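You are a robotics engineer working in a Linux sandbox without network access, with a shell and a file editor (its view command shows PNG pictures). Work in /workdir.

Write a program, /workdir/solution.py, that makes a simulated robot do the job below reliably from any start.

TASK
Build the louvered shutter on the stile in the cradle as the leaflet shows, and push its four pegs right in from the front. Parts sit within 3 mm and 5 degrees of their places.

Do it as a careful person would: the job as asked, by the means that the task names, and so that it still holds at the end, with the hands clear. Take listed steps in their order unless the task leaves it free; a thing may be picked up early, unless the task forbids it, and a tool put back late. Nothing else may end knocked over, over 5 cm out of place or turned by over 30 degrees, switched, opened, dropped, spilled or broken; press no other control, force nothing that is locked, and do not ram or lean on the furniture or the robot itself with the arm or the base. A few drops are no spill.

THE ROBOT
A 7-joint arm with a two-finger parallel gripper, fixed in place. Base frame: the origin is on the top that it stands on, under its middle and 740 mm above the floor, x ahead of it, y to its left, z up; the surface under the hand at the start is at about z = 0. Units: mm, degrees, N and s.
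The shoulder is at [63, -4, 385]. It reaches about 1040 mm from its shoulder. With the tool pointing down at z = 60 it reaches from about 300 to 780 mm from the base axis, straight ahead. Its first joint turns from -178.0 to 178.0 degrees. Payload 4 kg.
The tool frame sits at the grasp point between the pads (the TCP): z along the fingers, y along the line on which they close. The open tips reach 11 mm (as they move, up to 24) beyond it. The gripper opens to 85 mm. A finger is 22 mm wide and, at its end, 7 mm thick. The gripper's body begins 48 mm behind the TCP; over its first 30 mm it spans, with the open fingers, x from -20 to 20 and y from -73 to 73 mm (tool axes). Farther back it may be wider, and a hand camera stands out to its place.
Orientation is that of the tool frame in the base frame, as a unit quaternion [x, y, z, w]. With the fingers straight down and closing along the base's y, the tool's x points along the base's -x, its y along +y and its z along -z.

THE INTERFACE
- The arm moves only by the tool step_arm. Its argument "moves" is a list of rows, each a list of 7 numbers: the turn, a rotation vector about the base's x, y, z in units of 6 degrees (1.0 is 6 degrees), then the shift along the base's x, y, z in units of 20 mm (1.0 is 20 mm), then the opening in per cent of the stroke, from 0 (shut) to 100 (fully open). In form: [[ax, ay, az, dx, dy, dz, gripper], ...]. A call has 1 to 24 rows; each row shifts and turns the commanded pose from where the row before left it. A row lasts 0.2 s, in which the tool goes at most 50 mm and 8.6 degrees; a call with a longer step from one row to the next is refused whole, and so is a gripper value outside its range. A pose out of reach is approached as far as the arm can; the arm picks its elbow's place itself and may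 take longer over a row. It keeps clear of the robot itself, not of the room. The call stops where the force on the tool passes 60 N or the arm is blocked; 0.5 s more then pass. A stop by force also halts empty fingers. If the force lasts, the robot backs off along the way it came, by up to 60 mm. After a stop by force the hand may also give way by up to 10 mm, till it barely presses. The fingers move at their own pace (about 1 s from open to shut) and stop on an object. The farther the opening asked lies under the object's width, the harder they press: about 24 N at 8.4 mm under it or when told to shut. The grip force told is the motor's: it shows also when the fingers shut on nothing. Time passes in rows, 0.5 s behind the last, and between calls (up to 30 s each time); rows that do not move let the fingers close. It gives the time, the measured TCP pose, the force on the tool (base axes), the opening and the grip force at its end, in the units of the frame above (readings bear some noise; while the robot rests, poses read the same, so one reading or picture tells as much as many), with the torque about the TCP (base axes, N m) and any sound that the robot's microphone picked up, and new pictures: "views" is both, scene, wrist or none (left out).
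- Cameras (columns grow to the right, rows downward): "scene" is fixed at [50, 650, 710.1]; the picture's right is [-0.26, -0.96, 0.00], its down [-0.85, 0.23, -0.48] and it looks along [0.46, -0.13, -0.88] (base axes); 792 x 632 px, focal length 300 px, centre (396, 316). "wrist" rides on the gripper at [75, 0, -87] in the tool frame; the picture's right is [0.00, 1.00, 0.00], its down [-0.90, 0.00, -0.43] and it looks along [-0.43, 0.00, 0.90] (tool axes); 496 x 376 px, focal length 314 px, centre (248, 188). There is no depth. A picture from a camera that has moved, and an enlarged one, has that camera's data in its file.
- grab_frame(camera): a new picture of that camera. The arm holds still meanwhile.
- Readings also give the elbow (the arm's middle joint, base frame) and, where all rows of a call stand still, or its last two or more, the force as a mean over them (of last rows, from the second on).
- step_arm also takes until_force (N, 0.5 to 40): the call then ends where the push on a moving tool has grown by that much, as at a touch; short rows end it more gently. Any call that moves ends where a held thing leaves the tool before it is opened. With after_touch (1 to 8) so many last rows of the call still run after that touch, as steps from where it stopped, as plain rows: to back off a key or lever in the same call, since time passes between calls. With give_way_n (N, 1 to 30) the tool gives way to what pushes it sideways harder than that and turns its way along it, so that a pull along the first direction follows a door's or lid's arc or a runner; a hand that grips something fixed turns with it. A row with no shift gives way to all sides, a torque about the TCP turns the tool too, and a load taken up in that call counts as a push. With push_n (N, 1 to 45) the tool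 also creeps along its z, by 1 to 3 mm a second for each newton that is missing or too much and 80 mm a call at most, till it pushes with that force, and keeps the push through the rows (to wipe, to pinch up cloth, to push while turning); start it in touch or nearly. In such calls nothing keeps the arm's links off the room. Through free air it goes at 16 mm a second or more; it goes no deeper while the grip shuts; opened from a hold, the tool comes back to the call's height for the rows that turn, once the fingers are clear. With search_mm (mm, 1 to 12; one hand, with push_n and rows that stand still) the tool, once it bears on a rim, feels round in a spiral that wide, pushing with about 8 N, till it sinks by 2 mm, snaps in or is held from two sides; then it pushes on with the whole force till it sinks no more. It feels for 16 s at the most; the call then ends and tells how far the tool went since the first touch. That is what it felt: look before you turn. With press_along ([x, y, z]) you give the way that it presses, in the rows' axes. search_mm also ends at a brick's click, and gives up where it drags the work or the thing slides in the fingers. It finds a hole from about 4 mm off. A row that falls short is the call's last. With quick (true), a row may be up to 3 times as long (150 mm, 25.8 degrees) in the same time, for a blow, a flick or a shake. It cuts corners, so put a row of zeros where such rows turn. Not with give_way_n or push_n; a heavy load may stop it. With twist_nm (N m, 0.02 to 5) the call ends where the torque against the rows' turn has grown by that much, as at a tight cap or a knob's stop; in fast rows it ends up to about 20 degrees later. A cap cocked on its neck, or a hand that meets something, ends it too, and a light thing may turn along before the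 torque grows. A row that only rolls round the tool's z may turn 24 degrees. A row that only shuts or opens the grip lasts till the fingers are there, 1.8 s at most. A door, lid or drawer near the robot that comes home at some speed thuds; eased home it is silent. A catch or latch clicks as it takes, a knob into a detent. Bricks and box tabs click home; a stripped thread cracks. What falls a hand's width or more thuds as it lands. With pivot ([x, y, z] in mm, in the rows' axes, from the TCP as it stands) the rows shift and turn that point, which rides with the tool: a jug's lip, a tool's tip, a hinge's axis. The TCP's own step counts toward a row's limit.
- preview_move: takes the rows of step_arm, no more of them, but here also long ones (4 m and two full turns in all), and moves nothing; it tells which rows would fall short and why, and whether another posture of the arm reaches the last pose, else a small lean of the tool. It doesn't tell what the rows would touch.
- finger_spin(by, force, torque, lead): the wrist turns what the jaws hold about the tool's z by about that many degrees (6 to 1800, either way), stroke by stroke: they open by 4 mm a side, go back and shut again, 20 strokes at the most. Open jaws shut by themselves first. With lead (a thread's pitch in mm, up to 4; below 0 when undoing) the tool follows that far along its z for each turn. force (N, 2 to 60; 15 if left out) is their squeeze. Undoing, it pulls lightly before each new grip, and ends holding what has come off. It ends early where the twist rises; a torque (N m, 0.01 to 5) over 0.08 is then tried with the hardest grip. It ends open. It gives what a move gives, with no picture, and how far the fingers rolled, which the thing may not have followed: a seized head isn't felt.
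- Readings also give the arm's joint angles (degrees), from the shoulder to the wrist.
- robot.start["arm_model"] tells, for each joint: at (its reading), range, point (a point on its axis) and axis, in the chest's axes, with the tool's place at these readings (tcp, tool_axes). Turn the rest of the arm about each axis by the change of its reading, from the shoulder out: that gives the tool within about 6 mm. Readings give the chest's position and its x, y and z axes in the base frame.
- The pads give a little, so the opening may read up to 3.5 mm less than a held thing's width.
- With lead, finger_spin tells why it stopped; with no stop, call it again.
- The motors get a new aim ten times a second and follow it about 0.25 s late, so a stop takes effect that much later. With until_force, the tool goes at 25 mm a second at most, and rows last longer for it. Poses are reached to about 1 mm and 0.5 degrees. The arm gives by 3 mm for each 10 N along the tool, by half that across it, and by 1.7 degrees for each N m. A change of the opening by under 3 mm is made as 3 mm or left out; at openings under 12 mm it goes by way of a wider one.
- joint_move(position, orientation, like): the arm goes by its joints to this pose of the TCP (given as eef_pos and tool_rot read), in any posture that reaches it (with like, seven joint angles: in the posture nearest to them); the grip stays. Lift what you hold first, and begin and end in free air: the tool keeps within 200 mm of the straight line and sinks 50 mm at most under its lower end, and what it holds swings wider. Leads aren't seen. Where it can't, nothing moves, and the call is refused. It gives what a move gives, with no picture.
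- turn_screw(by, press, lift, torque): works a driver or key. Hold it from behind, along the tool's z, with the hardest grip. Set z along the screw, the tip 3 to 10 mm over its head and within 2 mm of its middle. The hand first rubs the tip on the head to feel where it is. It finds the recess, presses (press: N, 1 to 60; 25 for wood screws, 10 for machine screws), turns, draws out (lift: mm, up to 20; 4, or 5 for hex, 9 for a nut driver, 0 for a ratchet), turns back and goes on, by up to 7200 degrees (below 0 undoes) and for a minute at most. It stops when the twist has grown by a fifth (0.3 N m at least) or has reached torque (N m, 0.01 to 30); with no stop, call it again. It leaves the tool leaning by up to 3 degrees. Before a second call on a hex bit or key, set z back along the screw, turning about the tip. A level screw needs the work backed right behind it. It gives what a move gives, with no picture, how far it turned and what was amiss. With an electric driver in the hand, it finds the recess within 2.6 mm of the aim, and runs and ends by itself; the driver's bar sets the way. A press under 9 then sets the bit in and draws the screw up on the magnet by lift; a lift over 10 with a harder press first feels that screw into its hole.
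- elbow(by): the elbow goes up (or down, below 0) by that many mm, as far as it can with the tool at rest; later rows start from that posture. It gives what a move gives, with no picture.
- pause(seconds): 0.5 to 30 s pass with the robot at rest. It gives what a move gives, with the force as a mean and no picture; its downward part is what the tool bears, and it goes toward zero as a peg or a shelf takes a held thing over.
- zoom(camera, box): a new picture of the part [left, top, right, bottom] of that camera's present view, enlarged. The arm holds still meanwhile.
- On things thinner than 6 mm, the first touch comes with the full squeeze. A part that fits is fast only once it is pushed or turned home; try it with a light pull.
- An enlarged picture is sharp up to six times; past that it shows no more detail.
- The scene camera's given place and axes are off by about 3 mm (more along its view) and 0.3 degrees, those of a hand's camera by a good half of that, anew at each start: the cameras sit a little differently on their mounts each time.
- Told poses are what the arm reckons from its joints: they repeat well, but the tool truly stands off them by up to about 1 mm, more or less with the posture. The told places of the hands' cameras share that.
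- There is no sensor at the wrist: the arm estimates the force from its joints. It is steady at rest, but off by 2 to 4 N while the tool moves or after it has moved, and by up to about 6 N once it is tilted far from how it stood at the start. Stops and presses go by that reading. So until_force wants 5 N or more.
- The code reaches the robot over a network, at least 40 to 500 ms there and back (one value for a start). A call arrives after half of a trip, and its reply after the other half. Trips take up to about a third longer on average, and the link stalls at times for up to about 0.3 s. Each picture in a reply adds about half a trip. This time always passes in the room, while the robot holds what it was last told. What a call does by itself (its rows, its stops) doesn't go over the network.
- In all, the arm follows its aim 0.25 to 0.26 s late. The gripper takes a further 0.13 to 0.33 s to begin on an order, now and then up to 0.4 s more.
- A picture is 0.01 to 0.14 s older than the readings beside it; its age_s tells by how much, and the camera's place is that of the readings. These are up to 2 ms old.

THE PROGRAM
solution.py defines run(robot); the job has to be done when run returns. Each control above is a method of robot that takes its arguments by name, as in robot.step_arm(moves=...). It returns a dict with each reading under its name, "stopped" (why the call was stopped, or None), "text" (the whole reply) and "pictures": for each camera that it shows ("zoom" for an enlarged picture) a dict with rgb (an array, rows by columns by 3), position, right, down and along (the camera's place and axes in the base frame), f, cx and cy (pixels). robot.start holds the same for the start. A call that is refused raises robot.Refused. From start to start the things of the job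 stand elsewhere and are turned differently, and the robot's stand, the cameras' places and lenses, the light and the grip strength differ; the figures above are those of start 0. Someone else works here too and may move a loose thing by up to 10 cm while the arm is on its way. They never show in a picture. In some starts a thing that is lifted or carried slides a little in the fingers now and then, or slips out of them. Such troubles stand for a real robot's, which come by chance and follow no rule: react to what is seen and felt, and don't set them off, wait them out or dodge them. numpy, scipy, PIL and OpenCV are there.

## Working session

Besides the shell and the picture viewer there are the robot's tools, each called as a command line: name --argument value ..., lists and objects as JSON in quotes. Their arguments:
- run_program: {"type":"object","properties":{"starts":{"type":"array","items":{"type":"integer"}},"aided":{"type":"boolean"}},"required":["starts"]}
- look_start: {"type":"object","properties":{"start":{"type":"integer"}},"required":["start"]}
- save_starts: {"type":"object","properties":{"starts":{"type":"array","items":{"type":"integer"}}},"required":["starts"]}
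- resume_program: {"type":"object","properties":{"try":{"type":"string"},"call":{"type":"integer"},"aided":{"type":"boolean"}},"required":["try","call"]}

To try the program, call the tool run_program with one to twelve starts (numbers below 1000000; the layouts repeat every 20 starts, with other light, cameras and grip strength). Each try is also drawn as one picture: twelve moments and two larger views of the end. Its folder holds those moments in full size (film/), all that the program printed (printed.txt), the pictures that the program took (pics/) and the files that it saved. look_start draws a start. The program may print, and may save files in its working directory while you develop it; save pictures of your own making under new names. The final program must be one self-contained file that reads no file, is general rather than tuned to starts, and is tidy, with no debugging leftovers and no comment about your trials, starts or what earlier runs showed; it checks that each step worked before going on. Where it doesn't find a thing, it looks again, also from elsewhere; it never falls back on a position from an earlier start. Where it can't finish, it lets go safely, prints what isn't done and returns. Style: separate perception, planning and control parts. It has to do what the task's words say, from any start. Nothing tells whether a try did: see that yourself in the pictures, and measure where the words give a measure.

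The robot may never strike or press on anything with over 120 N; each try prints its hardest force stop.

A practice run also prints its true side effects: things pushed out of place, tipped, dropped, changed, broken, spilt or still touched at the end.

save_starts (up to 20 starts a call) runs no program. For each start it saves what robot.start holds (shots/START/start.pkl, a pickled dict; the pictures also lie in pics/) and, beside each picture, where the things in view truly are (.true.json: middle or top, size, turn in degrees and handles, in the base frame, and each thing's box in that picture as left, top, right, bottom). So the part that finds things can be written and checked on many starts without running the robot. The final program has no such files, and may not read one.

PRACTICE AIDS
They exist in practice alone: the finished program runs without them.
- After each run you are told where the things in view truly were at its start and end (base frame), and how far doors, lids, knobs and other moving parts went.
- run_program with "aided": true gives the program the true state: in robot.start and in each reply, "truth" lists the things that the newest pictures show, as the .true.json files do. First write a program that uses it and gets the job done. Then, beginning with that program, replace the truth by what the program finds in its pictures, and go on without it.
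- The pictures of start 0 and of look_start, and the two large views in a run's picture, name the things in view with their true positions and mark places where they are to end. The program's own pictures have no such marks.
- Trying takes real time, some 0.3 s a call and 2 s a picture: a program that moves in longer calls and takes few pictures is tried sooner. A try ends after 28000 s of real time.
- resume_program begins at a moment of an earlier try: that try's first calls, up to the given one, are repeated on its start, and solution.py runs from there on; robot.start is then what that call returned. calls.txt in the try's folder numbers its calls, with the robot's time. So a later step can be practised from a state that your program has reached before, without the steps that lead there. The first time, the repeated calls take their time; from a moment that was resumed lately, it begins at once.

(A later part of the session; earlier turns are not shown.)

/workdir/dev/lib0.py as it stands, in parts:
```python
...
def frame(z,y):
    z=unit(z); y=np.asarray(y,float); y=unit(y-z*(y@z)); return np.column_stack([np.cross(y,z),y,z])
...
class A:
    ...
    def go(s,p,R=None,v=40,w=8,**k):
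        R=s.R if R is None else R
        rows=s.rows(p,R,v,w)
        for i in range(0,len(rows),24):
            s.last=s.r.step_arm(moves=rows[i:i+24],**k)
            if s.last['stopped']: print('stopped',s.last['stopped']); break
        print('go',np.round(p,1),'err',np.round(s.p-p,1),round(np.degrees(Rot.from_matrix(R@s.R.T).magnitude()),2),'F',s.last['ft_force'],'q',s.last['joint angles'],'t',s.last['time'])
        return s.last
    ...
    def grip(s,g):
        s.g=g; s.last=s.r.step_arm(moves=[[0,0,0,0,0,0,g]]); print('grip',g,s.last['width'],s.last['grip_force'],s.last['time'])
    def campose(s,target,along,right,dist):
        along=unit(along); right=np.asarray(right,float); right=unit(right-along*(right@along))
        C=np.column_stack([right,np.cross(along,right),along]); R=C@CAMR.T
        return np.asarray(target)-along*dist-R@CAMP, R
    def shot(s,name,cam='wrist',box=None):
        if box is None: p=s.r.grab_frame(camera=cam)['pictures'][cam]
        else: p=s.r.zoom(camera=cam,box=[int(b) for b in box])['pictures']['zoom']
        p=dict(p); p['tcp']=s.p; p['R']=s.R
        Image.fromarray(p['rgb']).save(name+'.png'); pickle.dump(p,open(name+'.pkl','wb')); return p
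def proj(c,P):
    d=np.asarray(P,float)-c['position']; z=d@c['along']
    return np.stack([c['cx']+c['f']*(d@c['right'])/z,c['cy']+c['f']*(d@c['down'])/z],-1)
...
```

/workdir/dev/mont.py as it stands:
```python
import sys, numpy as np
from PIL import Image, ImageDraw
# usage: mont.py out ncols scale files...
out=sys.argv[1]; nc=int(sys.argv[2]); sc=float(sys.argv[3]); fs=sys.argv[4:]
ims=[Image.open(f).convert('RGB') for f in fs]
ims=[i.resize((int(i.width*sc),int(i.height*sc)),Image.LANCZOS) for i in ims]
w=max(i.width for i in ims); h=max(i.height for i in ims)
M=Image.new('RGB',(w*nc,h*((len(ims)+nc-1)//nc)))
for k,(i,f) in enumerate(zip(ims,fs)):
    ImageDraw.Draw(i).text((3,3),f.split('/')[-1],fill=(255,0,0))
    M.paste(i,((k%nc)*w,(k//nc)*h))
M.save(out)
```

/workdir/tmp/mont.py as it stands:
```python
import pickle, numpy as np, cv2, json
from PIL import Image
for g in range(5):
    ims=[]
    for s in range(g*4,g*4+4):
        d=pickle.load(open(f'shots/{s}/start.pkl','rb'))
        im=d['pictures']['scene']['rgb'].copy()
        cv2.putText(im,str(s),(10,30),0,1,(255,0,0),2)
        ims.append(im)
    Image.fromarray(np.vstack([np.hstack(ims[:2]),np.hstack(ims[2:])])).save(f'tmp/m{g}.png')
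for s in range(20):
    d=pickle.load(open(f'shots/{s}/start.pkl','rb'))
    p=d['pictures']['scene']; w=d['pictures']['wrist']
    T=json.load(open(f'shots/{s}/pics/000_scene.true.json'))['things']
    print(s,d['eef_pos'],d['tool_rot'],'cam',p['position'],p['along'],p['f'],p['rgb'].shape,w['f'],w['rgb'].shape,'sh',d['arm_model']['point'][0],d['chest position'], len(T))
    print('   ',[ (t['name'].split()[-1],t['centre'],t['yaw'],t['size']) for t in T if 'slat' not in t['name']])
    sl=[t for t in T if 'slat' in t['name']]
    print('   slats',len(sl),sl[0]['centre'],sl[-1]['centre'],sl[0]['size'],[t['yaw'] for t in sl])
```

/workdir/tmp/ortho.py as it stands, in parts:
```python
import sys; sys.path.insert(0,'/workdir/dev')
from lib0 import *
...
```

View /workdir/tmp/a.png

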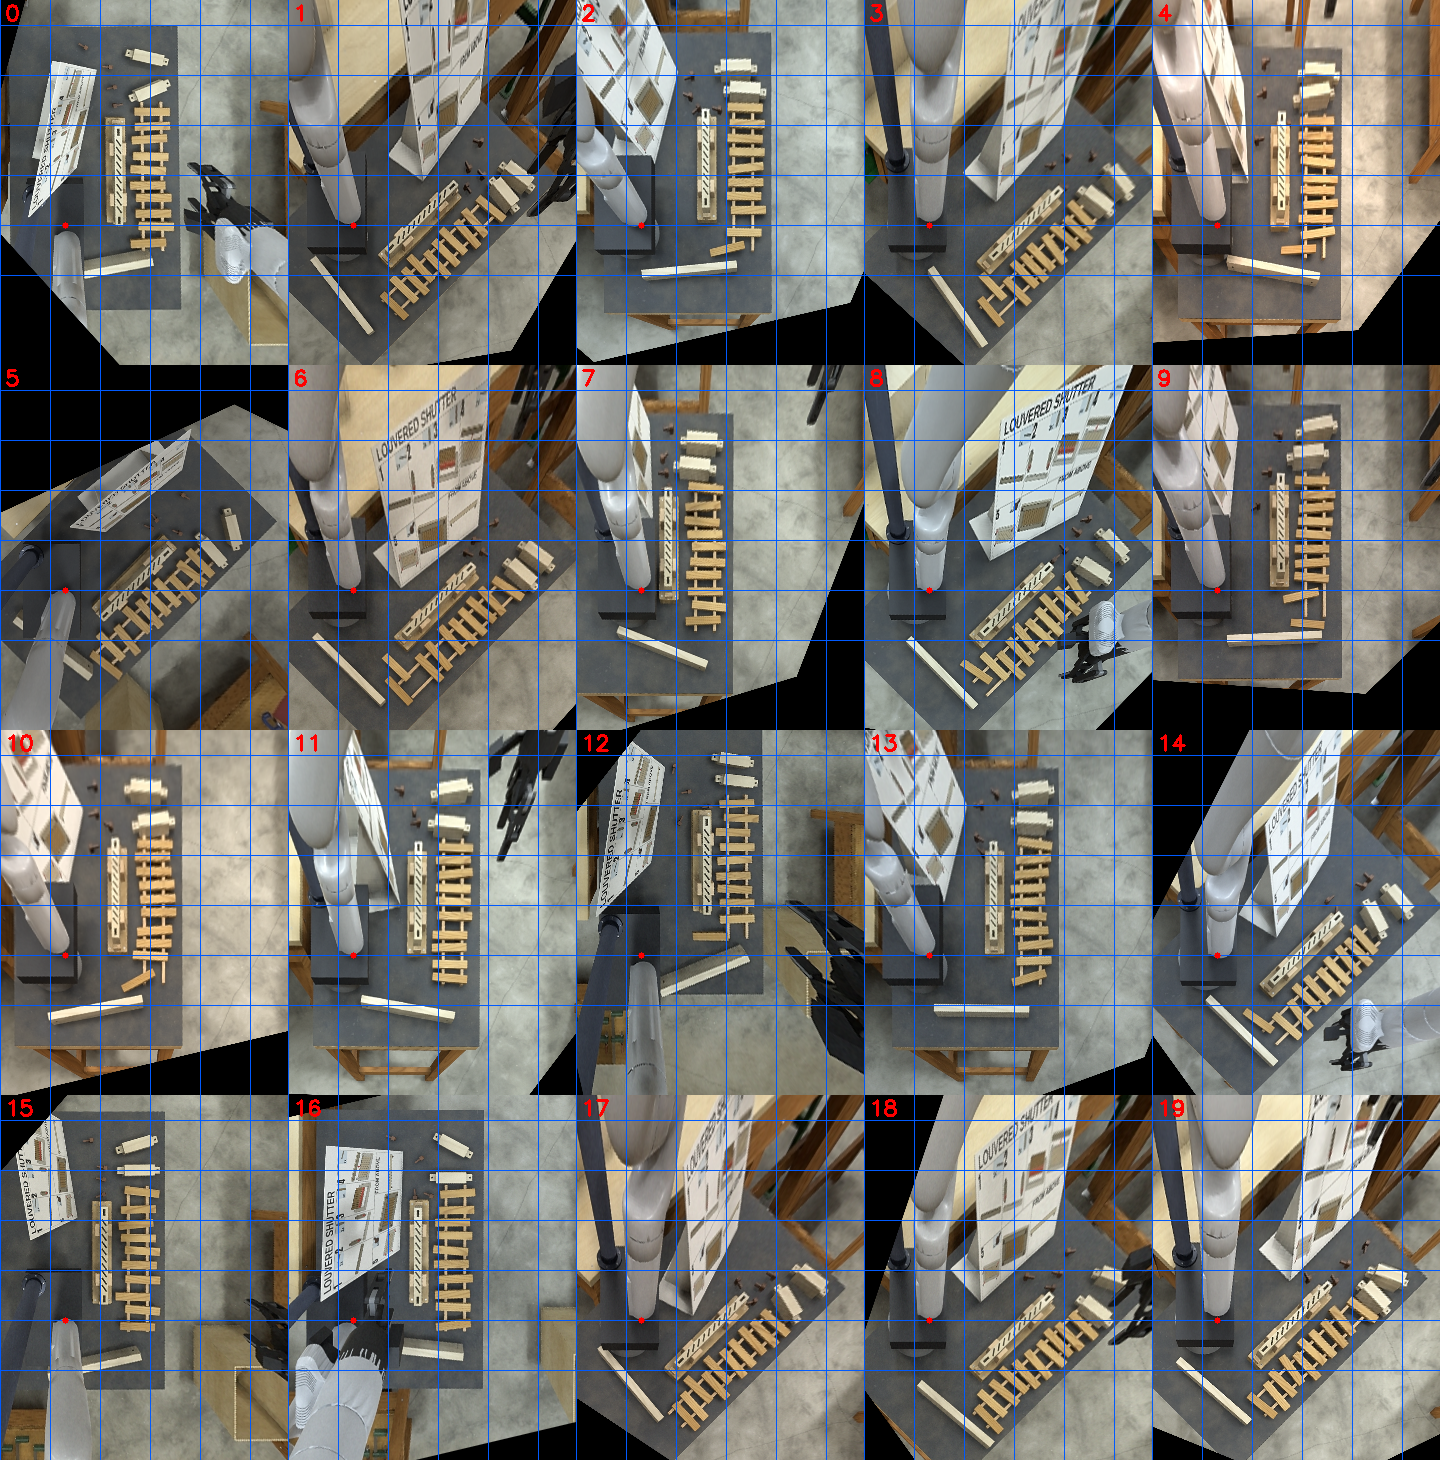

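```bash
cd /workdir; cat dev/lib0.py > solution.py; cat >> solution.py <<'E'
def run(robot):
    a=A(robot)
    T=robot.start['truth']
    # close looks at a rail and a peg
    for nm,idx,h in (('rail',0,30),('peg',2,16)):
        t=[t for t in T if nm in t['name']][idx]
        c=np.array(t['centre']); c[2]=h
        p,R=a.campose(c,[0,0,-1],[0,1,0],230 if nm=='rail' else 190)
        a.go(p,R); a.shot(nm)
        if nm=='rail':
            a.shot('railz0',box=[248-45,188-140,248+45,188-70]); a.shot('railz1',box=[248-45,188+70,248+45,188+140])
        else: a.shot('pegz',box=[248-66,188-50,248+66,188+50])
    st=[t for t in T if 'stile' in t['name']][0]
    c=np.array(st['centre']); yw=np.radians(st['yaw']); ax=np.array([np.cos(yw),np.sin(yw),0]); n=np.cross([0,0,1],ax)
    R=frame([0,0,-1],-n if (-n)@a.R[:,1]>0 else n)
    a.go([400,100,250],R)
    a.go(c+[0,0,200],R)
    a.go(c+[0,0,50]); a.go(c+[0,0,0],v=15); a.grip(0); a.shot('st2')
    a.go(c+[100,0,300]); 
    cam=robot.start['pictures']['scene']
    a.go([450,300,350],Rot.from_euler('z',-30,degrees=True).as_matrix()@a.R)
    R2=Rot.from_rotvec(a.R[:,0]*-115,degrees=True).as_matrix()@a.R
    a.go([400,470,450],R2)
    print(a.R)
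    s=a.shot('u0','scene')
    for k,d in enumerate((-160,-80,0,80,160)):
        uv=proj(cam,a.p+a.R[:,0]*d+a.R[:,2]*18)
        a.shot(f'uz{k}','scene',[uv[0]-66,uv[1]-53,uv[0]+66,uv[1]+53])
E
```

```text
(no output)
```

run_program --starts '[16]' --aided true

```text
start 16: the program ran to its end; ended at 31 s after 22 calls; force stops 0; side effects: shutter stile1 is still touched; picture: runs/006_start16/film.png
truly, at the start (base frame, mm): upper shutter stile middle [306.0, -140.0, 18.0], turned 174.0 degrees; tenoned shutter rail middle [448.0, 572.0, 15.0], turned 90.0 degrees; tenoned shutter rail middle [456.0, 704.0, 15.0], turned 62.0 degrees; louver slat middle [460.0, -47.0, 15.0], turned 97.0 degrees; louver slat middle [459.0, 28.0, 15.0], turned 88.0 degrees; louver slat middle [456.0, 81.0, 15.0], turned 92.0 degrees; louver slat middle [468.0, 146.0, 15.0], turned 92.0 degrees; louver slat middle [450.0, 208.0, 15.0], turned 91.0 degrees; louver slat middle [448.0, 265.0, 15.0], turned 85.0 degrees; louver slat middle [465.0, 328.0, 15.0], turned 89.0 degrees; louver slat middle [456.0, 383.0, 15.0], turned 91.0 degrees; louver slat middle [473.0, 435.0, 15.0], turned 92.0 degrees; louver slat middle [477.0, 505.0, 15.0], turned 94.0 degrees; square walnut peg middle [296.0, 498.0, 8.0], turned 6.0 degrees; square walnut peg middle [355.0, 497.0, 8.0], turned 68.0 degrees; square walnut peg middle [314.0, 645.0, 8.0], turned 125.0 degrees
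truly, at the end (base frame, mm): upper shutter stile middle [402.0, 477.0, 452.0], turned 144.0 degrees; tenoned shutter rail middle [448.0, 572.0, 15.0], turned 90.0 degrees; tenoned shutter rail middle [456.0, 704.0, 15.0], turned 62.0 degrees; louver slat middle [460.0, -47.0, 15.0], turned 97.0 degrees; louver slat middle [459.0, 28.0, 15.0], turned 88.0 degrees; louver slat middle [456.0, 81.0, 15.0], turned 92.0 degrees; louver slat middle [450.0, 208.0, 15.0], turned 91.0 degrees; louver slat middle [448.0, 265.0, 15.0], turned 85.0 degrees; louver slat middle [465.0, 328.0, 15.0], turned 89.0 degrees; louver slat middle [456.0, 383.0, 15.0], turned 91.0 degrees; louver slat middle [473.0, 435.0, 15.0], turned 92.0 degrees; louver slat middle [477.0, 505.0, 15.0], turned 94.0 degrees; square walnut peg middle [296.0, 498.0, 8.0], turned 6.0 degrees; square walnut peg middle [355.0, 497.0, 8.0], turned 68.0 degrees; square walnut peg middle [314.0, 645.0, 8.0], turned 125.0 degrees; square walnut peg middle [193.0, 739.0, 8.0], turned 69.0 degrees
go [478.5 572.  149.3] err [-32.4 -37.1  29.3] 4.16 F [-1.7, -0.1, 2.7] q [46.7, 82.3, -8.9, 3.3, -7.5, 108.3, 129.7] t 3.2
go [344.5 645.   95.3] err [ 84.1 -93.3  69.6] 3.8 F [-1.4, -0.3, 3.4] q [48.6, 84.3, -7.4, 1.4, -9.6, 108.0, 128.0] t 5.4
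go [400 100 250] err [-0.2  0.1  0.7] 0.36 F [-0.2, 0.5, -1.5] q [14.3, 18.5, -2.1, 116.8, 0.5, 44.6, 157.5] t 9.6
go [ 306. -140.  218.] err [ 0.7 -0.3 -0.7] 0.07 F [-1.7, -0.6, 0.6] q [-65.6, 21.8, -45.0, 130.4, 26.1, 36.7, 175.2] t 11.9
go [ 306. -140.   68.] err [-0.5  0.7  0.7] 0.28 F [-1.9, -0.7, 1.7] q [-27.9, 42.9, 2.3, 137.9, 59.5, -1.6, 143.9] t 13.5
go [ 306. -140.   18.] err [-0.2 -0.8 -0.5] 0.0 F [-1.7, -0.1, 1.9] q [-16.9, 54.3, 17.0, 137.0, 53.8, -16.8, 148.2] t 14.9
grip 0 30.0 40.2 17.2
go [ 406. -140.  318.] err [ 0.5  0.3 -5.2] 0.16 F [-1.7, -1.5, -1.3] q [-68.6, 29.5, -67.0, 106.3, 30.1, 64.5, 164.7] t 20.1
go [450 300 350] err [-0.6 -2.  -0.1] 0.35 F [-1.4, 1.3, -0.3] q [9.4, 35.5, -48.9, 79.9, 26.6, 76.6, 85.0] t 23.8
go [400 470 450] err [-0.4  2.5 -0.3] 0.38 F [1.8, -5.0, -4.5] q [28.6, 62.6, -35.4, 132.2, 20.3, -116.8, 125.5] t 28.9
[[-0.80684973 -0.24296903  0.53847894]
 [ 0.59071958 -0.34204611  0.73079056]
 [ 0.00662515  0.90772821  0.41950638]]
```

```bash
cd /workdir/runs/006_start16; python3 ../../dev/mont.py ../../tmp/a.png 2 1 u0.png uz0.png uz2.png uz4.png
```

```text
(no output)
```

View /workdir/tmp/a.png

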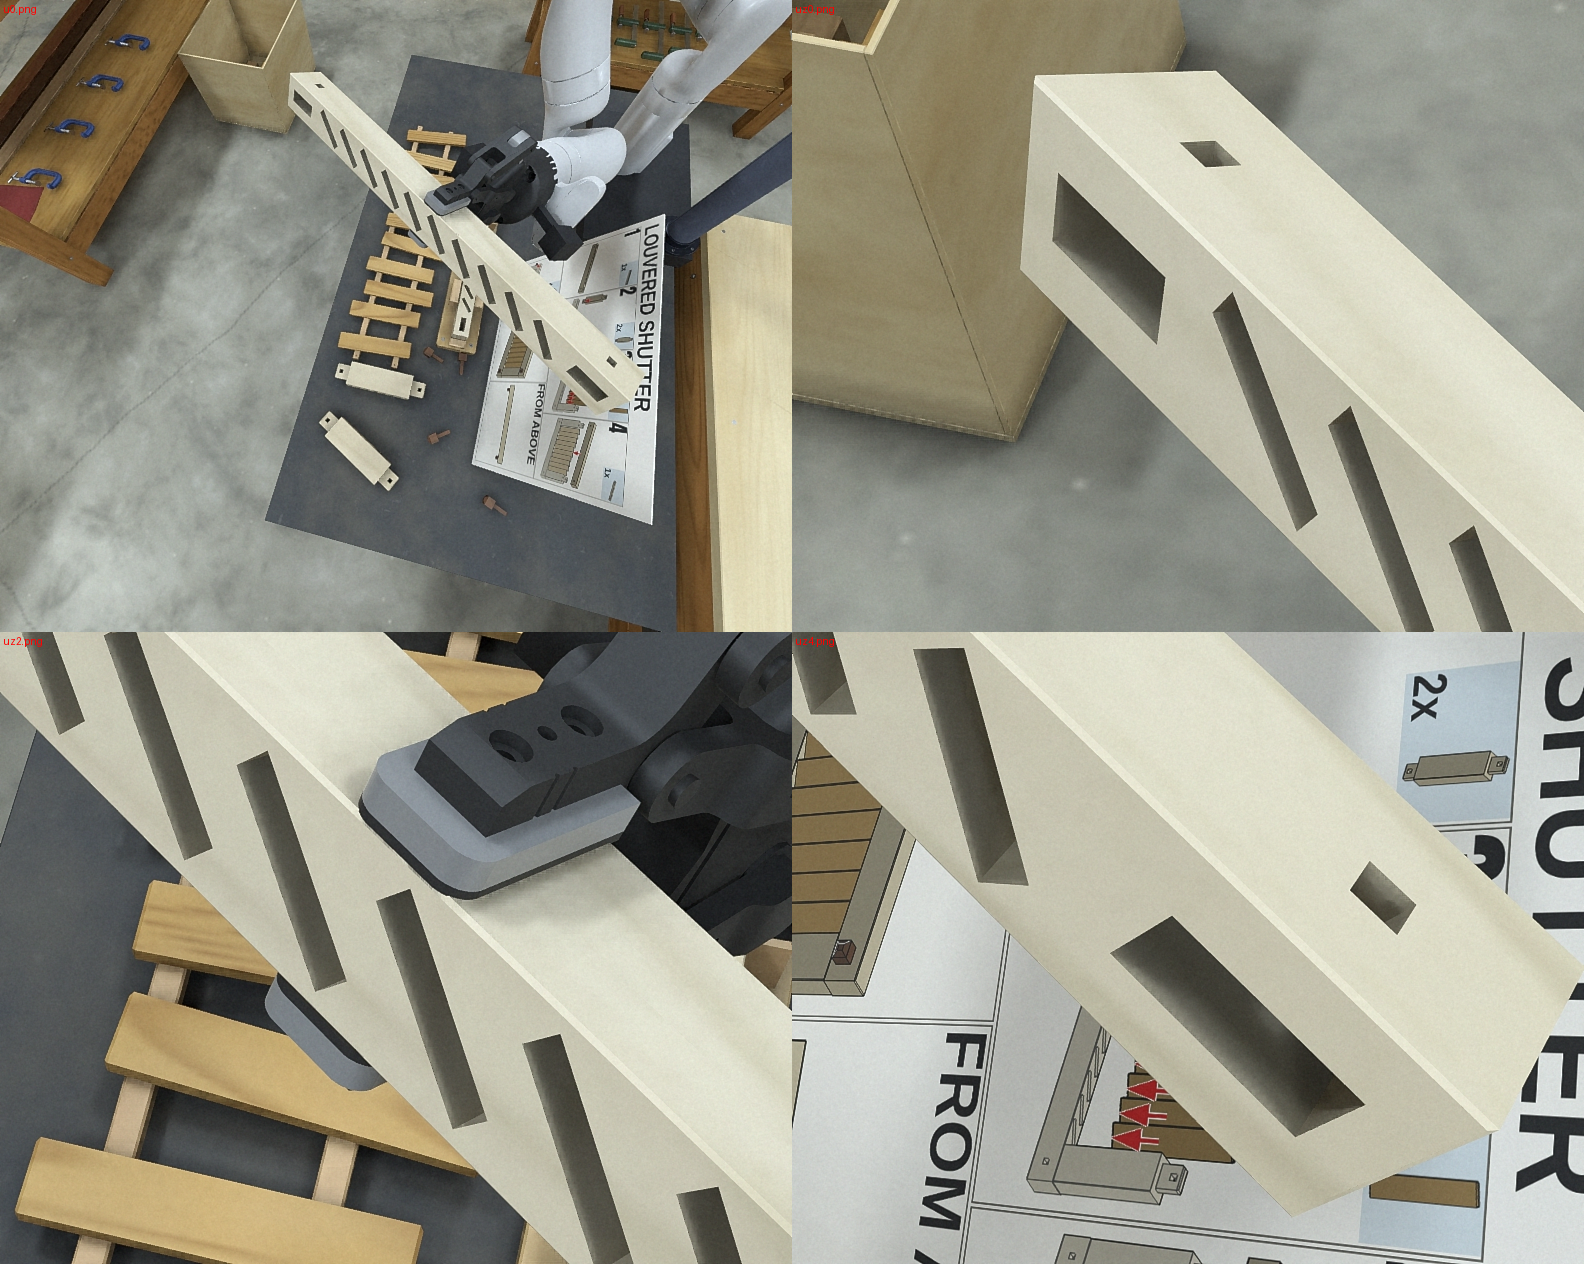

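```bash
cd /workdir; cat > dev/rect.py <<'E'
import sys; sys.path.insert(0,'/workdir/dev')
from lib0 import *
import cv2
def rect(c,o,ex,ey,xr,yr,ppm,grid=None):
    X,Y=np.meshgrid(np.arange(xr[0],xr[1],1/ppm),np.arange(yr[0],yr[1],1/ppm))
    P=np.asarray(o)+X[...,None]*ex+Y[...,None]*ey
    uv=(proj(c,P)-0.5).astype(np.float32)
    im=cv2.remap(c['rgb'],uv[...,0],uv[...,1],cv2.INTER_CUBIC)
    if grid:
        for g in np.arange(np.ceil(xr[0]/grid)*grid,xr[1],grid):
            x=int((g-xr[0])*ppm); cv2.line(im,(x,0),(x,8),(255,0,0),1); cv2.putText(im,f'{g:.0f}',(x-8,20),0,0.35,(255,0,0),1)
        for g in np.arange(np.ceil(yr[0]/grid)*grid,yr[1],grid):
            y=int((g-yr[0])*ppm); cv2.line(im,(0,y),(8,y),(255,0,0),1); cv2.putText(im,f'{g:.0f}',(10,y+4),0,0.35,(255,0,0),1)
    return im
def L(p): return pickle.load(open(p,'rb'))
def holes(im,ppm,x0,y0,minarea=15):
    g=im.astype(float).mean(2); hi=np.percentile(g,85); m=(g<hi*0.68).astype(np.uint8)
    out=[]
    for c in cv2.findContours(m,cv2.RETR_LIST,cv2.CHAIN_APPROX_NONE)[0]:
        a=cv2.contourArea(c)/ppm**2
        if minarea<a<500:
            (x,y),(w,h),an=cv2.minAreaRect(c)
            if w<h: w,h,an=h,w,an-90
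            out.append(np.round([x/ppm+x0,y/ppm+y0,(w+1)/ppm,(h+1)/ppm,an,a],2))
    return sorted(out,key=lambda r:r[0])
E
cat > tmp/m1.py <<'E'
import sys; sys.path.insert(0,'/workdir/dev')
from rect import *
np.set_printoptions(suppress=True,linewidth=150)
ex=np.array([0,1.,0]); ey=np.array([1.,0,0])
for z in (48,50,52,54,56):
  print('z',z)
  for i in range(3):
    c=L(f'runs/004_start0/topz{i}.pkl')
    im=rect(c,[0,0,z],ex,ey,(-30,420),(250,295),10)
    print(i,[(float(h[0]),float(h[1])) for h in holes(im,10,-30,250)])
for h in holes(rect(L('runs/004_start0/topz0.pkl'),[0,0,52],ex,ey,(-30,420),(250,295),10),10,-30,250): print(h)
print('upper')
for k in (0,1,2,3,4):
    c=L(f'runs/006_start16/uz{k}.pkl'); R=c['R']
    im=rect(c,c['tcp']+R[:,2]*18,R[:,0],R[:,1],(-210,210),(-25,25),10)
    for h in holes(im,10,-210,-25): print(k,h)
E
python3 tmp/m1.py; cd runs/006_start16;  python3 ../../dev/mont.py ../../tmp/a.png 3 1 rail.png peg.png st2.png
```

```text
z 48
0 [(251.01, 264.09), (280.89, 264.02), (310.72, 263.94), (340.57, 263.87), (383.3, 263.7), (416.15, 272.45)]
1 [(105.98, 264.38), (135.84, 264.3), (165.69, 264.22), (195.51, 264.15), (225.35, 264.06), (255.2, 263.98)]
2 [(36.5, 264.15), (79.19, 264.03), (109.03, 263.93), (138.86, 263.82), (168.63, 263.81)]
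z 50
0 [(251.73, 264.19), (281.32, 264.12), (310.9, 264.03), (340.47, 263.96), (382.85, 263.8), (415.85, 272.45)]
1 [(106.79, 264.49), (136.38, 264.4), (165.97, 264.32), (195.52, 264.27), (225.09, 264.17), (254.67, 264.08)]
2 [(36.95, 264.3), (79.2, 264.13), (108.77, 264.05), (138.34, 263.96), (167.84, 263.9)]
z 52
0 [(252.43, 264.3), (281.77, 264.22), (311.08, 264.13), (340.37, 264.07), (382.35, 263.9), (415.45, 272.45)]
1 [(107.6, 264.6), (136.93, 264.51), (166.23, 264.44), (195.52, 264.37), (224.82, 264.29), (254.16, 264.21)]
2 [(37.35, 264.35), (79.21, 264.25), (108.52, 264.16), (137.81, 264.06), (167.05, 264.02)]
z 54
0 [(253.16, 264.39), (282.22, 264.32), (311.24, 264.25), (340.29, 264.18), (381.9, 264.0), (415.1, 272.45)]
1 [(108.41, 264.73), (137.47, 264.62), (166.51, 264.54), (195.53, 264.49), (224.54, 264.4), (253.6, 264.29)]
2 [(37.8, 264.5), (79.23, 264.36), (108.27, 264.27), (137.29, 264.19), (166.26, 264.12)]
z 56
0 [(253.88, 264.5), (282.67, 264.41), (311.42, 264.34), (340.19, 264.28), (381.43, 264.13), (414.75, 272.45)]
1 [(109.23, 264.82), (138.0, 264.73), (166.78, 264.67), (195.52, 264.59), (224.3, 264.5), (253.07, 264.4)]
2 [(38.15, 264.65), (79.24, 264.45), (108.03, 264.38), (136.77, 264.28), (165.47, 264.23)]
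[252.43 264.3   32.97   6.53 -35.19 203.34]
[281.77 264.22  33.03   6.58 -35.22 204.88]
[311.08 264.13  33.07   6.59 -35.17 206.4 ]
[340.37 264.07  32.98   6.56 -35.21 204.4 ]
[382.35 263.9   29.    10.5    0.   296.46]
[415.45 272.45  45.     9.    90.   350.82]
upper
0 [-182.15   -3.35   29.6    10.8    -0.    306.  ]
0 [-162.05   23.4    11.6     3.1     0.     18.78]
0 [-139.68   -3.4    33.61    6.82  -35.13  216.39]
1 [-110.04   -3.23   33.65    6.84  -35.17  217.66]
1 [-80.33  -3.26  33.67   6.85 -35.12 217.76]
1 [-50.61  -3.29  33.69   6.83 -35.11 217.68]
2 [-20.93  -3.35  33.67   6.87 -35.16 218.04]
2 [-19.95 -22.15   9.8    5.8    0.    25.22]
2 [ -4.15 -21.55  24.2    7.     0.    75.42]
2 [-1.9  23.85 17.5   2.2   0.   30.62]
2 [ 0.01 16.05 32.23  8.83 19.78 50.07]
2 [  8.78  -3.38  33.67   6.85 -35.11 218.38]
3 [ 49.48 -21.13  11.06   6.43 -11.31  20.59]
3 [ 60.94 -22.14  13.33   3.55 -24.62  40.34]
3 [ 68.23  -3.5   33.69   6.88 -35.07 219.78]
3 [ 86.3  -21.65  22.3    6.8    0.   125.84]
3 [ 97.98  -3.55  33.75   6.86 -35.07 220.3 ]
4 [127.7   -3.6   33.71   6.85 -35.1  218.97]
4 [165.75  23.25   7.8    3.4    0.    21.34]
4 [170.25  -3.65  29.6   10.8   -0.   295.5 ]
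4 [176.7  -21.7   16.3    6.7    0.    82.24]
4 [196.43  -1.26  12.74   4.03  60.46  41.84]
4 [200.85  16.35  18.2   17.2    0.   197.88]
4 [202.25  -9.9   30.3   15.4   90.   178.92]
```

View /workdir/tmp/a.png

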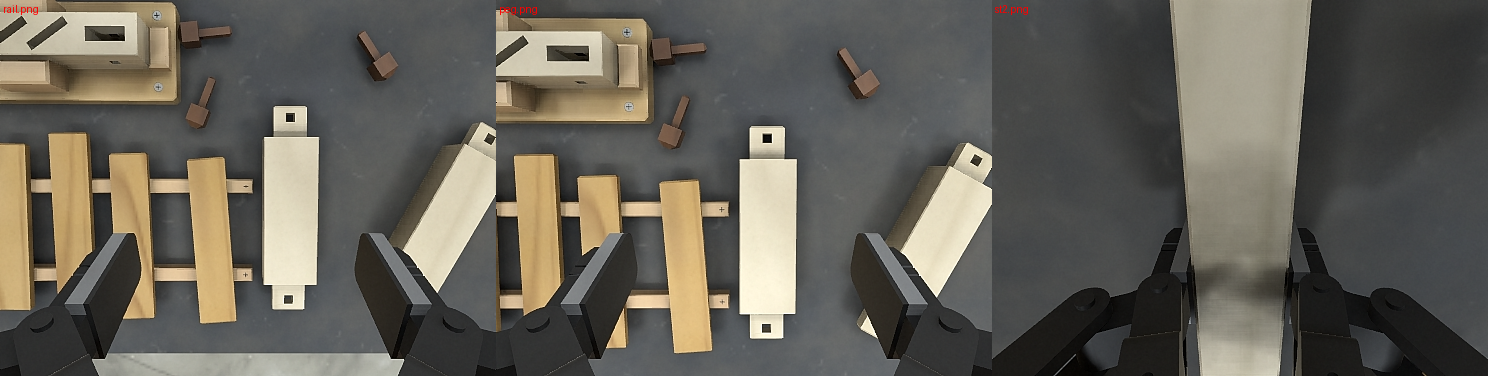

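```bash
cd /workdir; cat dev/lib0.py > solution.py; cat >> solution.py <<'E'
def run(robot):
    a=A(robot)
    T=robot.start['truth']
    cam=robot.start['pictures']['scene']
    def zs(name,P,h=33):
        uv=proj(cam,P); a.shot(name,'scene',[uv[0]-2*h,uv[1]-1.6*h,uv[0]+2*h,uv[1]+1.6*h])
    for nm,idx in (('slat',7),('rail',0),('peg',1)):
        t=[t for t in T if nm in t['name']][idx]
        c=np.array(t['centre']); yw=np.radians(t['yaw']); wd=np.array([np.cos(yw),np.sin(yw),0]); ln=np.cross(wd,[0,0,1])
        R=frame([0,0,-1],wd)
        z={'slat':28,'rail':26,'peg':25}[nm]
        if nm=='peg': c=c+ln*15
        a.grip({'slat':52,'rail':75,'peg':40}[nm])
        a.go([c[0],c[1],150],R); a.shot(nm+'_pre'); a.go([c[0],c[1],60]); a.go([c[0],c[1],z],v=15); a.grip(0); a.go([c[0],c[1],200]); a.shot(nm+'_held')
        # tool pointing radially out and a bit up
        R2=frame([0.5,0.8,0.0],[-0.8,0.5,0]); 
        Rm=frame([0.5,0.8,-1],[-0.8,0.5,0])
        a.go([380,430,350],Rm); 
        R3=frame([0.5,0.8,0.5],[-0.8,0.5,0]); 
        a.go([400,560,480],R2)
        zs(nm+'_a',a.p+a.R[:,2]*13+a.R[:,0]*({'slat':-70,'rail':-80,'peg':0}[nm]))
        R4=frame([0.5,0.8,0.0],[0,0,1]); 
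        a.go([400,560,520],R4)
        for k,sg in enumerate((1,-1)):
            zs(nm+f'_b{k}',a.p+a.R[:,2]*13+a.R[:,0]*sg*({'slat':65,'rail':75,'peg':10}[nm]))
        a.go([400,560,480],R2);a.go([380,430,350],Rm); a.go([c[0],c[1],150],R); a.go([c[0],c[1],z+1],v=20); a.grip({'slat':52,'rail':75,'peg':40}[nm]); a.go([c[0],c[1],150],R)
E
```

```text
(no output)
```

run_program --starts '[16]' --aided true

```text
start 16: the program ran to its end; ended at 101 s after 60 calls; force stops 0; side effects: none; picture: runs/007_start16/film.png
truly, at the start (base frame, mm): upper shutter stile middle [306.0, -140.0, 18.0], turned 174.0 degrees; tenoned shutter rail middle [448.0, 572.0, 15.0], turned 90.0 degrees; tenoned shutter rail middle [456.0, 704.0, 15.0], turned 62.0 degrees; louver slat middle [460.0, -47.0, 15.0], turned 97.0 degrees; louver slat middle [459.0, 28.0, 15.0], turned 88.0 degrees; louver slat middle [456.0, 81.0, 15.0], turned 92.0 degrees; louver slat middle [468.0, 146.0, 15.0], turned 92.0 degrees; louver slat middle [450.0, 208.0, 15.0], turned 91.0 degrees; louver slat middle [448.0, 265.0, 15.0], turned 85.0 degrees; louver slat middle [465.0, 328.0, 15.0], turned 89.0 degrees; louver slat middle [456.0, 383.0, 15.0], turned 91.0 degrees; louver slat middle [473.0, 435.0, 15.0], turned 92.0 degrees; louver slat middle [477.0, 505.0, 15.0], turned 94.0 degrees; square walnut peg middle [296.0, 498.0, 8.0], turned 6.0 degrees; square walnut peg middle [355.0, 497.0, 8.0], turned 68.0 degrees; square walnut peg middle [314.0, 645.0, 8.0], turned 125.0 degrees
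truly, at the end (base frame, mm): upper shutter stile middle [306.0, -140.0, 18.0], turned 174.0 degrees; tenoned shutter rail middle [449.0, 571.0, 15.0], turned 90.0 degrees; tenoned shutter rail middle [456.0, 704.0, 15.0], turned 62.0 degrees; louver slat middle [460.0, -47.0, 15.0], turned 97.0 degrees; louver slat middle [459.0, 28.0, 15.0], turned 88.0 degrees; louver slat middle [456.0, 81.0, 15.0], turned 92.0 degrees; louver slat middle [468.0, 146.0, 15.0], turned 92.0 degrees; louver slat middle [450.0, 208.0, 15.0], turned 91.0 degrees; louver slat middle [448.0, 265.0, 15.0], turned 85.0 degrees; louver slat middle [465.0, 328.0, 15.0], turned 89.0 degrees; louver slat middle [452.0, 384.0, 15.0], turned 91.0 degrees; louver slat middle [473.0, 436.0, 15.0], turned 91.0 degrees; louver slat middle [477.0, 505.0, 15.0], turned 94.0 degrees; square walnut peg middle [296.0, 498.0, 8.0], turned 6.0 degrees; square walnut peg middle [369.0, 530.0, 8.0], turned 69.0 degrees; square walnut peg middle [314.0, 645.0, 8.0], turned 125.0 degrees
-30.1, 34.2, 28.0, 82.4, 114.8] t 42.5
go [380 430 350] err [ 1.4 -0.7  0.8] 0.3 F [-0.7, -0.2, 0.2] q [23.2, 16.6, -32.8, 119.7, 60.3, 5.2, 128.1] t 45.3
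go [400 560 480] err [ 0.   0.3 -0.9] 0.26 F [0.9, -2.0, -2.7] q [83.6, 30.5, 33.4, 124.7, 4.6, -61.9, 161.5] t 48.4
go [400 560 520] err [-0.3  0.5  0. ] 0.55 F [-1.2, -2.7, -3.4] q [65.0, 22.1, 7.7, 121.5, 0.6, -53.0, 86.9] t 51.8
go [400 560 480] err [0.2 0.3 1. ] 0.51 F [1.4, -3.1, -1.3] q [82.7, 30.2, 32.4, 124.6, 4.9, -62.2, 161.9] t 55.6
go [380 430 350] err [0.1 0.2 0.3] 0.39 F [-1.0, 0.3, -1.8] q [23.6, 16.7, -32.8, 119.3, 56.9, 5.9, 131.2] t 58.1
go [448. 572. 150.] err [-0.8  0.5 -0.5] 0.43 F [-1.8, -1.9, 0.1] q [48.5, 69.7, -27.5, 38.6, 26.8, 75.4, 114.3] t 60.7
go [448. 572.  27.] err [ 0.1 -0.4 -0.4] 0.11 F [-1.6, -0.1, -0.4] q [48.6, 79.2, -25.7, 39.9, 28.4, 64.5, 113.5] t 62.7
grip 75 64.0 0.2 63.9
go [448. 572. 150.] err [ 0.1 -0.4 -0.1] 0.43 F [-1.6, -1.9, -0.5] q [48.5, 70.1, -27.2, 37.2, 26.1, 76.6, 114.6] t 65.3
grip 40 34.0 0.1 66.6
go [368.9 491.4 150. ] err [-0.2  0.  -0.7] 0.36 F [-1.1, 0.0, 1.4] q [45.9, 54.0, -23.3, 75.0, 23.1, 55.5, 84.6] t 68.6
go [368.9 491.4  60. ] err [-0.1  0.7  0.5] 0.23 F [-1.5, 0.1, 0.7] q [47.2, 62.2, -20.9, 75.7, 25.8, 46.9, 82.6] t 70.2
go [368.9 491.4  25. ] err [ 0.7  1.1 14.7] 0.67 F [-6.3, -7.2, 24.0] q [47.3, 64.7, -20.7, 74.4, 26.2, 46.3, 82.8] t 71.3
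grip 0 0.0 31.9 73.4
go [368.9 491.4 200. ] err [-0.  -0.7 -0.2] 0.26 F [-1.5, 1.2, -0.5] q [44.5, 49.9, -25.9, 73.6, 22.4, 60.6, 85.2] t 75.0
go [380 430 350] err [-0.7  0.  -0.8] 0.31 F [-0.3, -0.9, -2.8] q [23.0, 16.9, -33.7, 119.6, 62.9, 6.1, 125.3] t 78.4
go [400 560 480] err [0.  0.  0.9] 0.07 F [-0.9, -3.1, -1.8] q [81.8, 29.7, 30.4, 124.6, 3.5, -61.6, 163.9] t 81.7
go [400 560 520] err [ 0.   0.6 -0.5] 0.19 F [-0.4, -3.8, -2.9] q [63.3, 22.5, 5.0, 121.6, -1.1, -54.1, 88.8] t 85.2
go [400 560 480] err [-0.1 -1.5 -0.1] 0.28 F [1.1, -1.9, -1.1] q [83.0, 29.9, 32.1, 124.9, 3.7, -61.5, 163.0] t 89.8
go [380 430 350] err [ 0.8 -0.1  1. ] 0.26 F [-1.1, -1.5, 0.3] q [22.1, 16.8, -34.0, 119.5, 57.4, 5.4, 131.4] t 92.3
go [368.9 491.4 150. ] err [-0.4 -0.3 -1.3] 0.26 F [-2.3, 0.9, 0.1] q [45.6, 54.2, -23.7, 74.8, 23.1, 55.8, 84.5] t 95.5
go [368.9 491.4  26. ] err [0.6 1.  7.6] 0.52 F [-4.4, -4.2, 13.2] q [47.1, 64.8, -20.5, 75.7, 26.8, 44.0, 82.0] t 97.5
grip 40 34.0 0.1 99.5
go [368.9 491.4 150. ] err [-1.7 -2.3 -8.5] 0.27 F [-0.3, -1.2, 2.2] q [45.3, 54.8, -24.3, 75.4, 24.0, 55.1, 83.8] t 100.8
```

```bash
cd /workdir/runs/007_start16; python3 ../../dev/mont.py ../../tmp/a.png 3 0.65 slat_a.png slat_b0.png slat_b1.png rail_a.png rail_b0.png rail_b1.png peg_pre.png slat_held.png rail_held.png
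```

```text
(no output)
```

View /workdir/tmp/a.png

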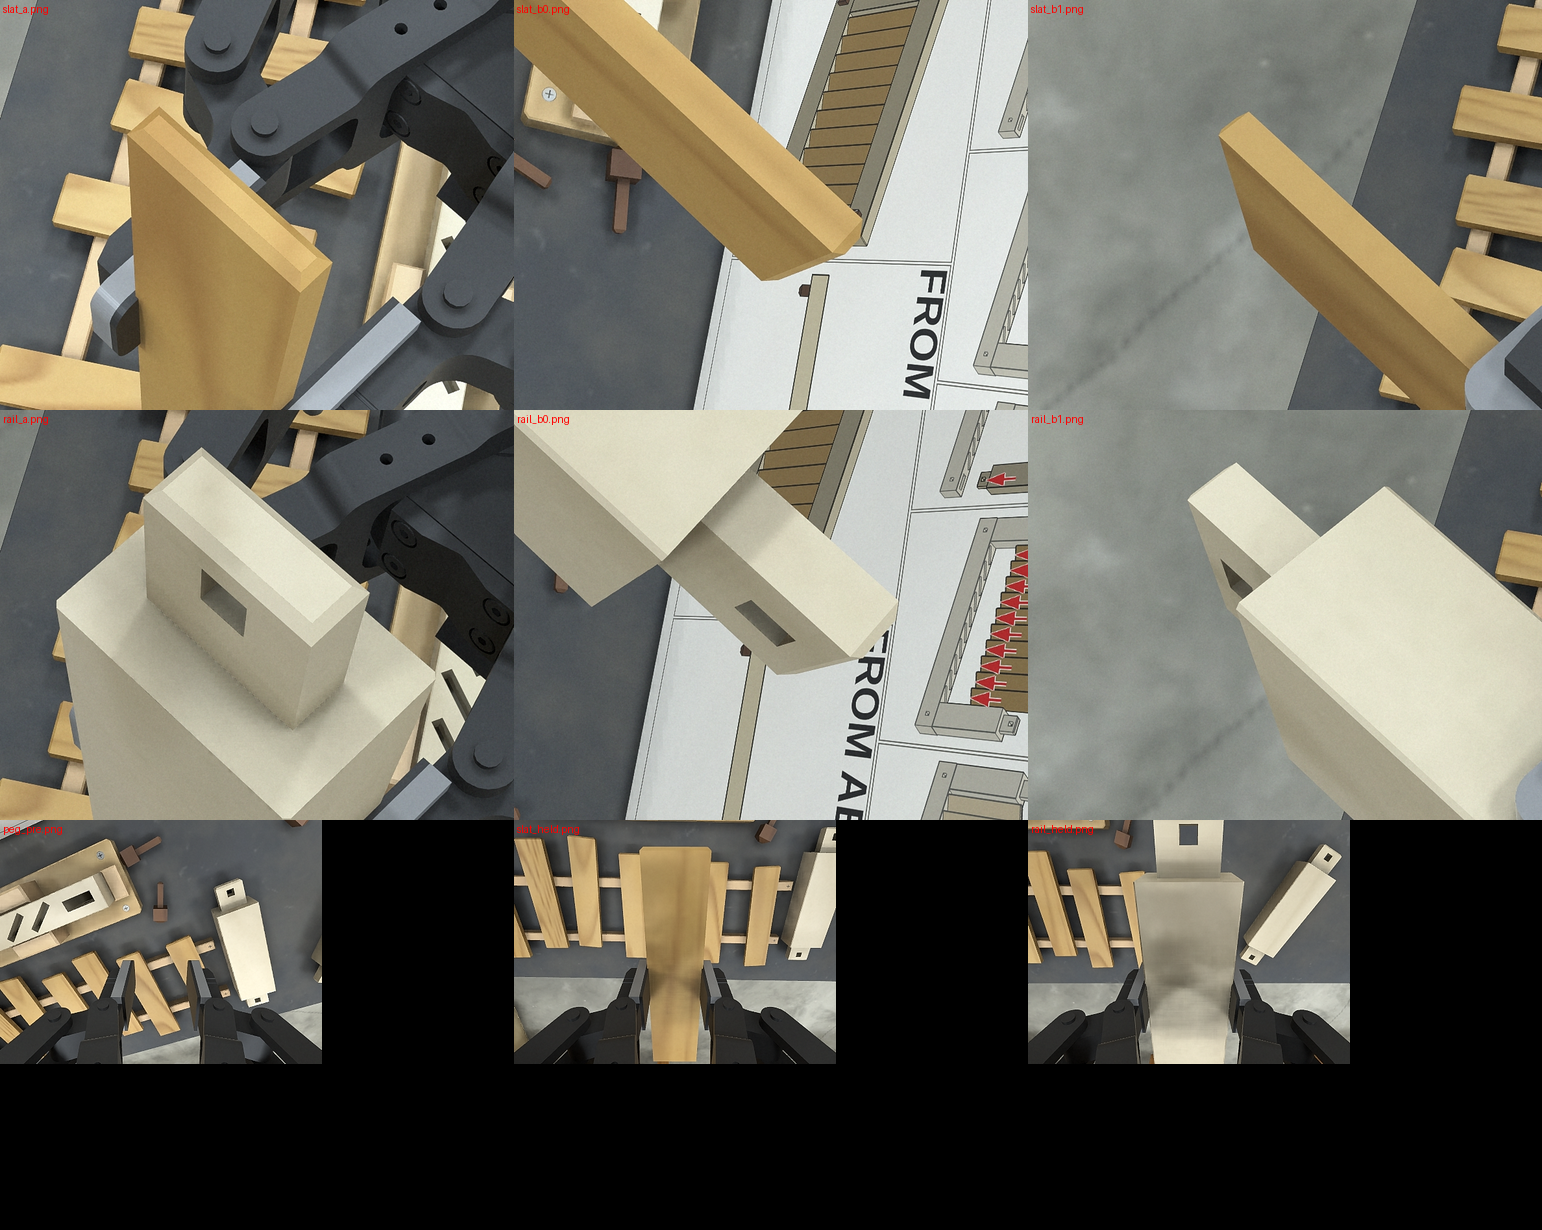

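```bash
cd /workdir; cat dev/lib0.py > solution.py; cat >> solution.py <<'E'
import time
def run(robot):
    np.set_printoptions(precision=2,suppress=True)
    a=A(robot)
    n=np.array([.819,.574,0]); w=np.array([-.574,.819,0]); s=np.array([0,0,-1.])
    z=(s-n)/2**.5; x=(s+n)/2**.5; R=np.column_stack([x,np.cross(z,x),z])
    P=np.array([280,200,220.])
    a.go([400,250,300],frame([0,0,-1],[-1,0.05,0])); a.go([400,250,300],frame([0,0,-1],-w)); a.go(P,R)
    R0=a.R; p0=a.p
    def rep(tag):
        rv=Rot.from_matrix(a.R@R0.T).as_rotvec(degrees=True)
        tip=a.p+a.R@(R0.T@(s*140))-p0-s*140
        print(tag,'t',a.last['time'],'dp',a.p-p0,'rv',rv,'tip',tip,'F',a.last['ft_force'],a.last['stopped'])
    def st(d,n=1,**k):
        a.last=robot.step_arm(moves=[[0,0,0]+list(np.array(d)/20/n)+[100]]*n,**k); rep(str(d))
    a.last=robot.pause(seconds=0.5); rep('pause'); a.last=robot.pause(seconds=2); rep('pause')
    for i in range(5): st([0.3,0,0])
    for i in range(5): st([-0.3,0,0])
    for i in range(3): st([0,0.5,0])
    for i in range(3): st([0,-0.5,0])
    for i in range(5): st([0,0,-3])
    st([0,0,15]); st([0,0,-15],5); st([0,0,15],5,until_force=8); 
    a.last=robot.pause(seconds=2); rep('pause')
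    a.go([400,250,300],frame([0,0,-1],-w)); a.grip(0); a.go([330,-120,100]); a.go([330,-120,40])
    R0=a.R; p0=a.p
    def st(d,n=1,**k):
        a.last=robot.step_arm(moves=[[0,0,0]+list(np.array(d)/20/n)+[0]]*n,**k); rep(str(d))
    st([0,0,-30],10,until_force=6); print(a.last['text'])
    st([0,0,0]); st([0,0,1]); st([0,0,1]); st([0,0,1]); st([0,0,5]); 
    st([0,0,-30],20,until_force=6); st([0,0,0]);st([0,0,-3]);st([0,0,-3]); st([0,0,20])
E
```

```text
(no output)
```

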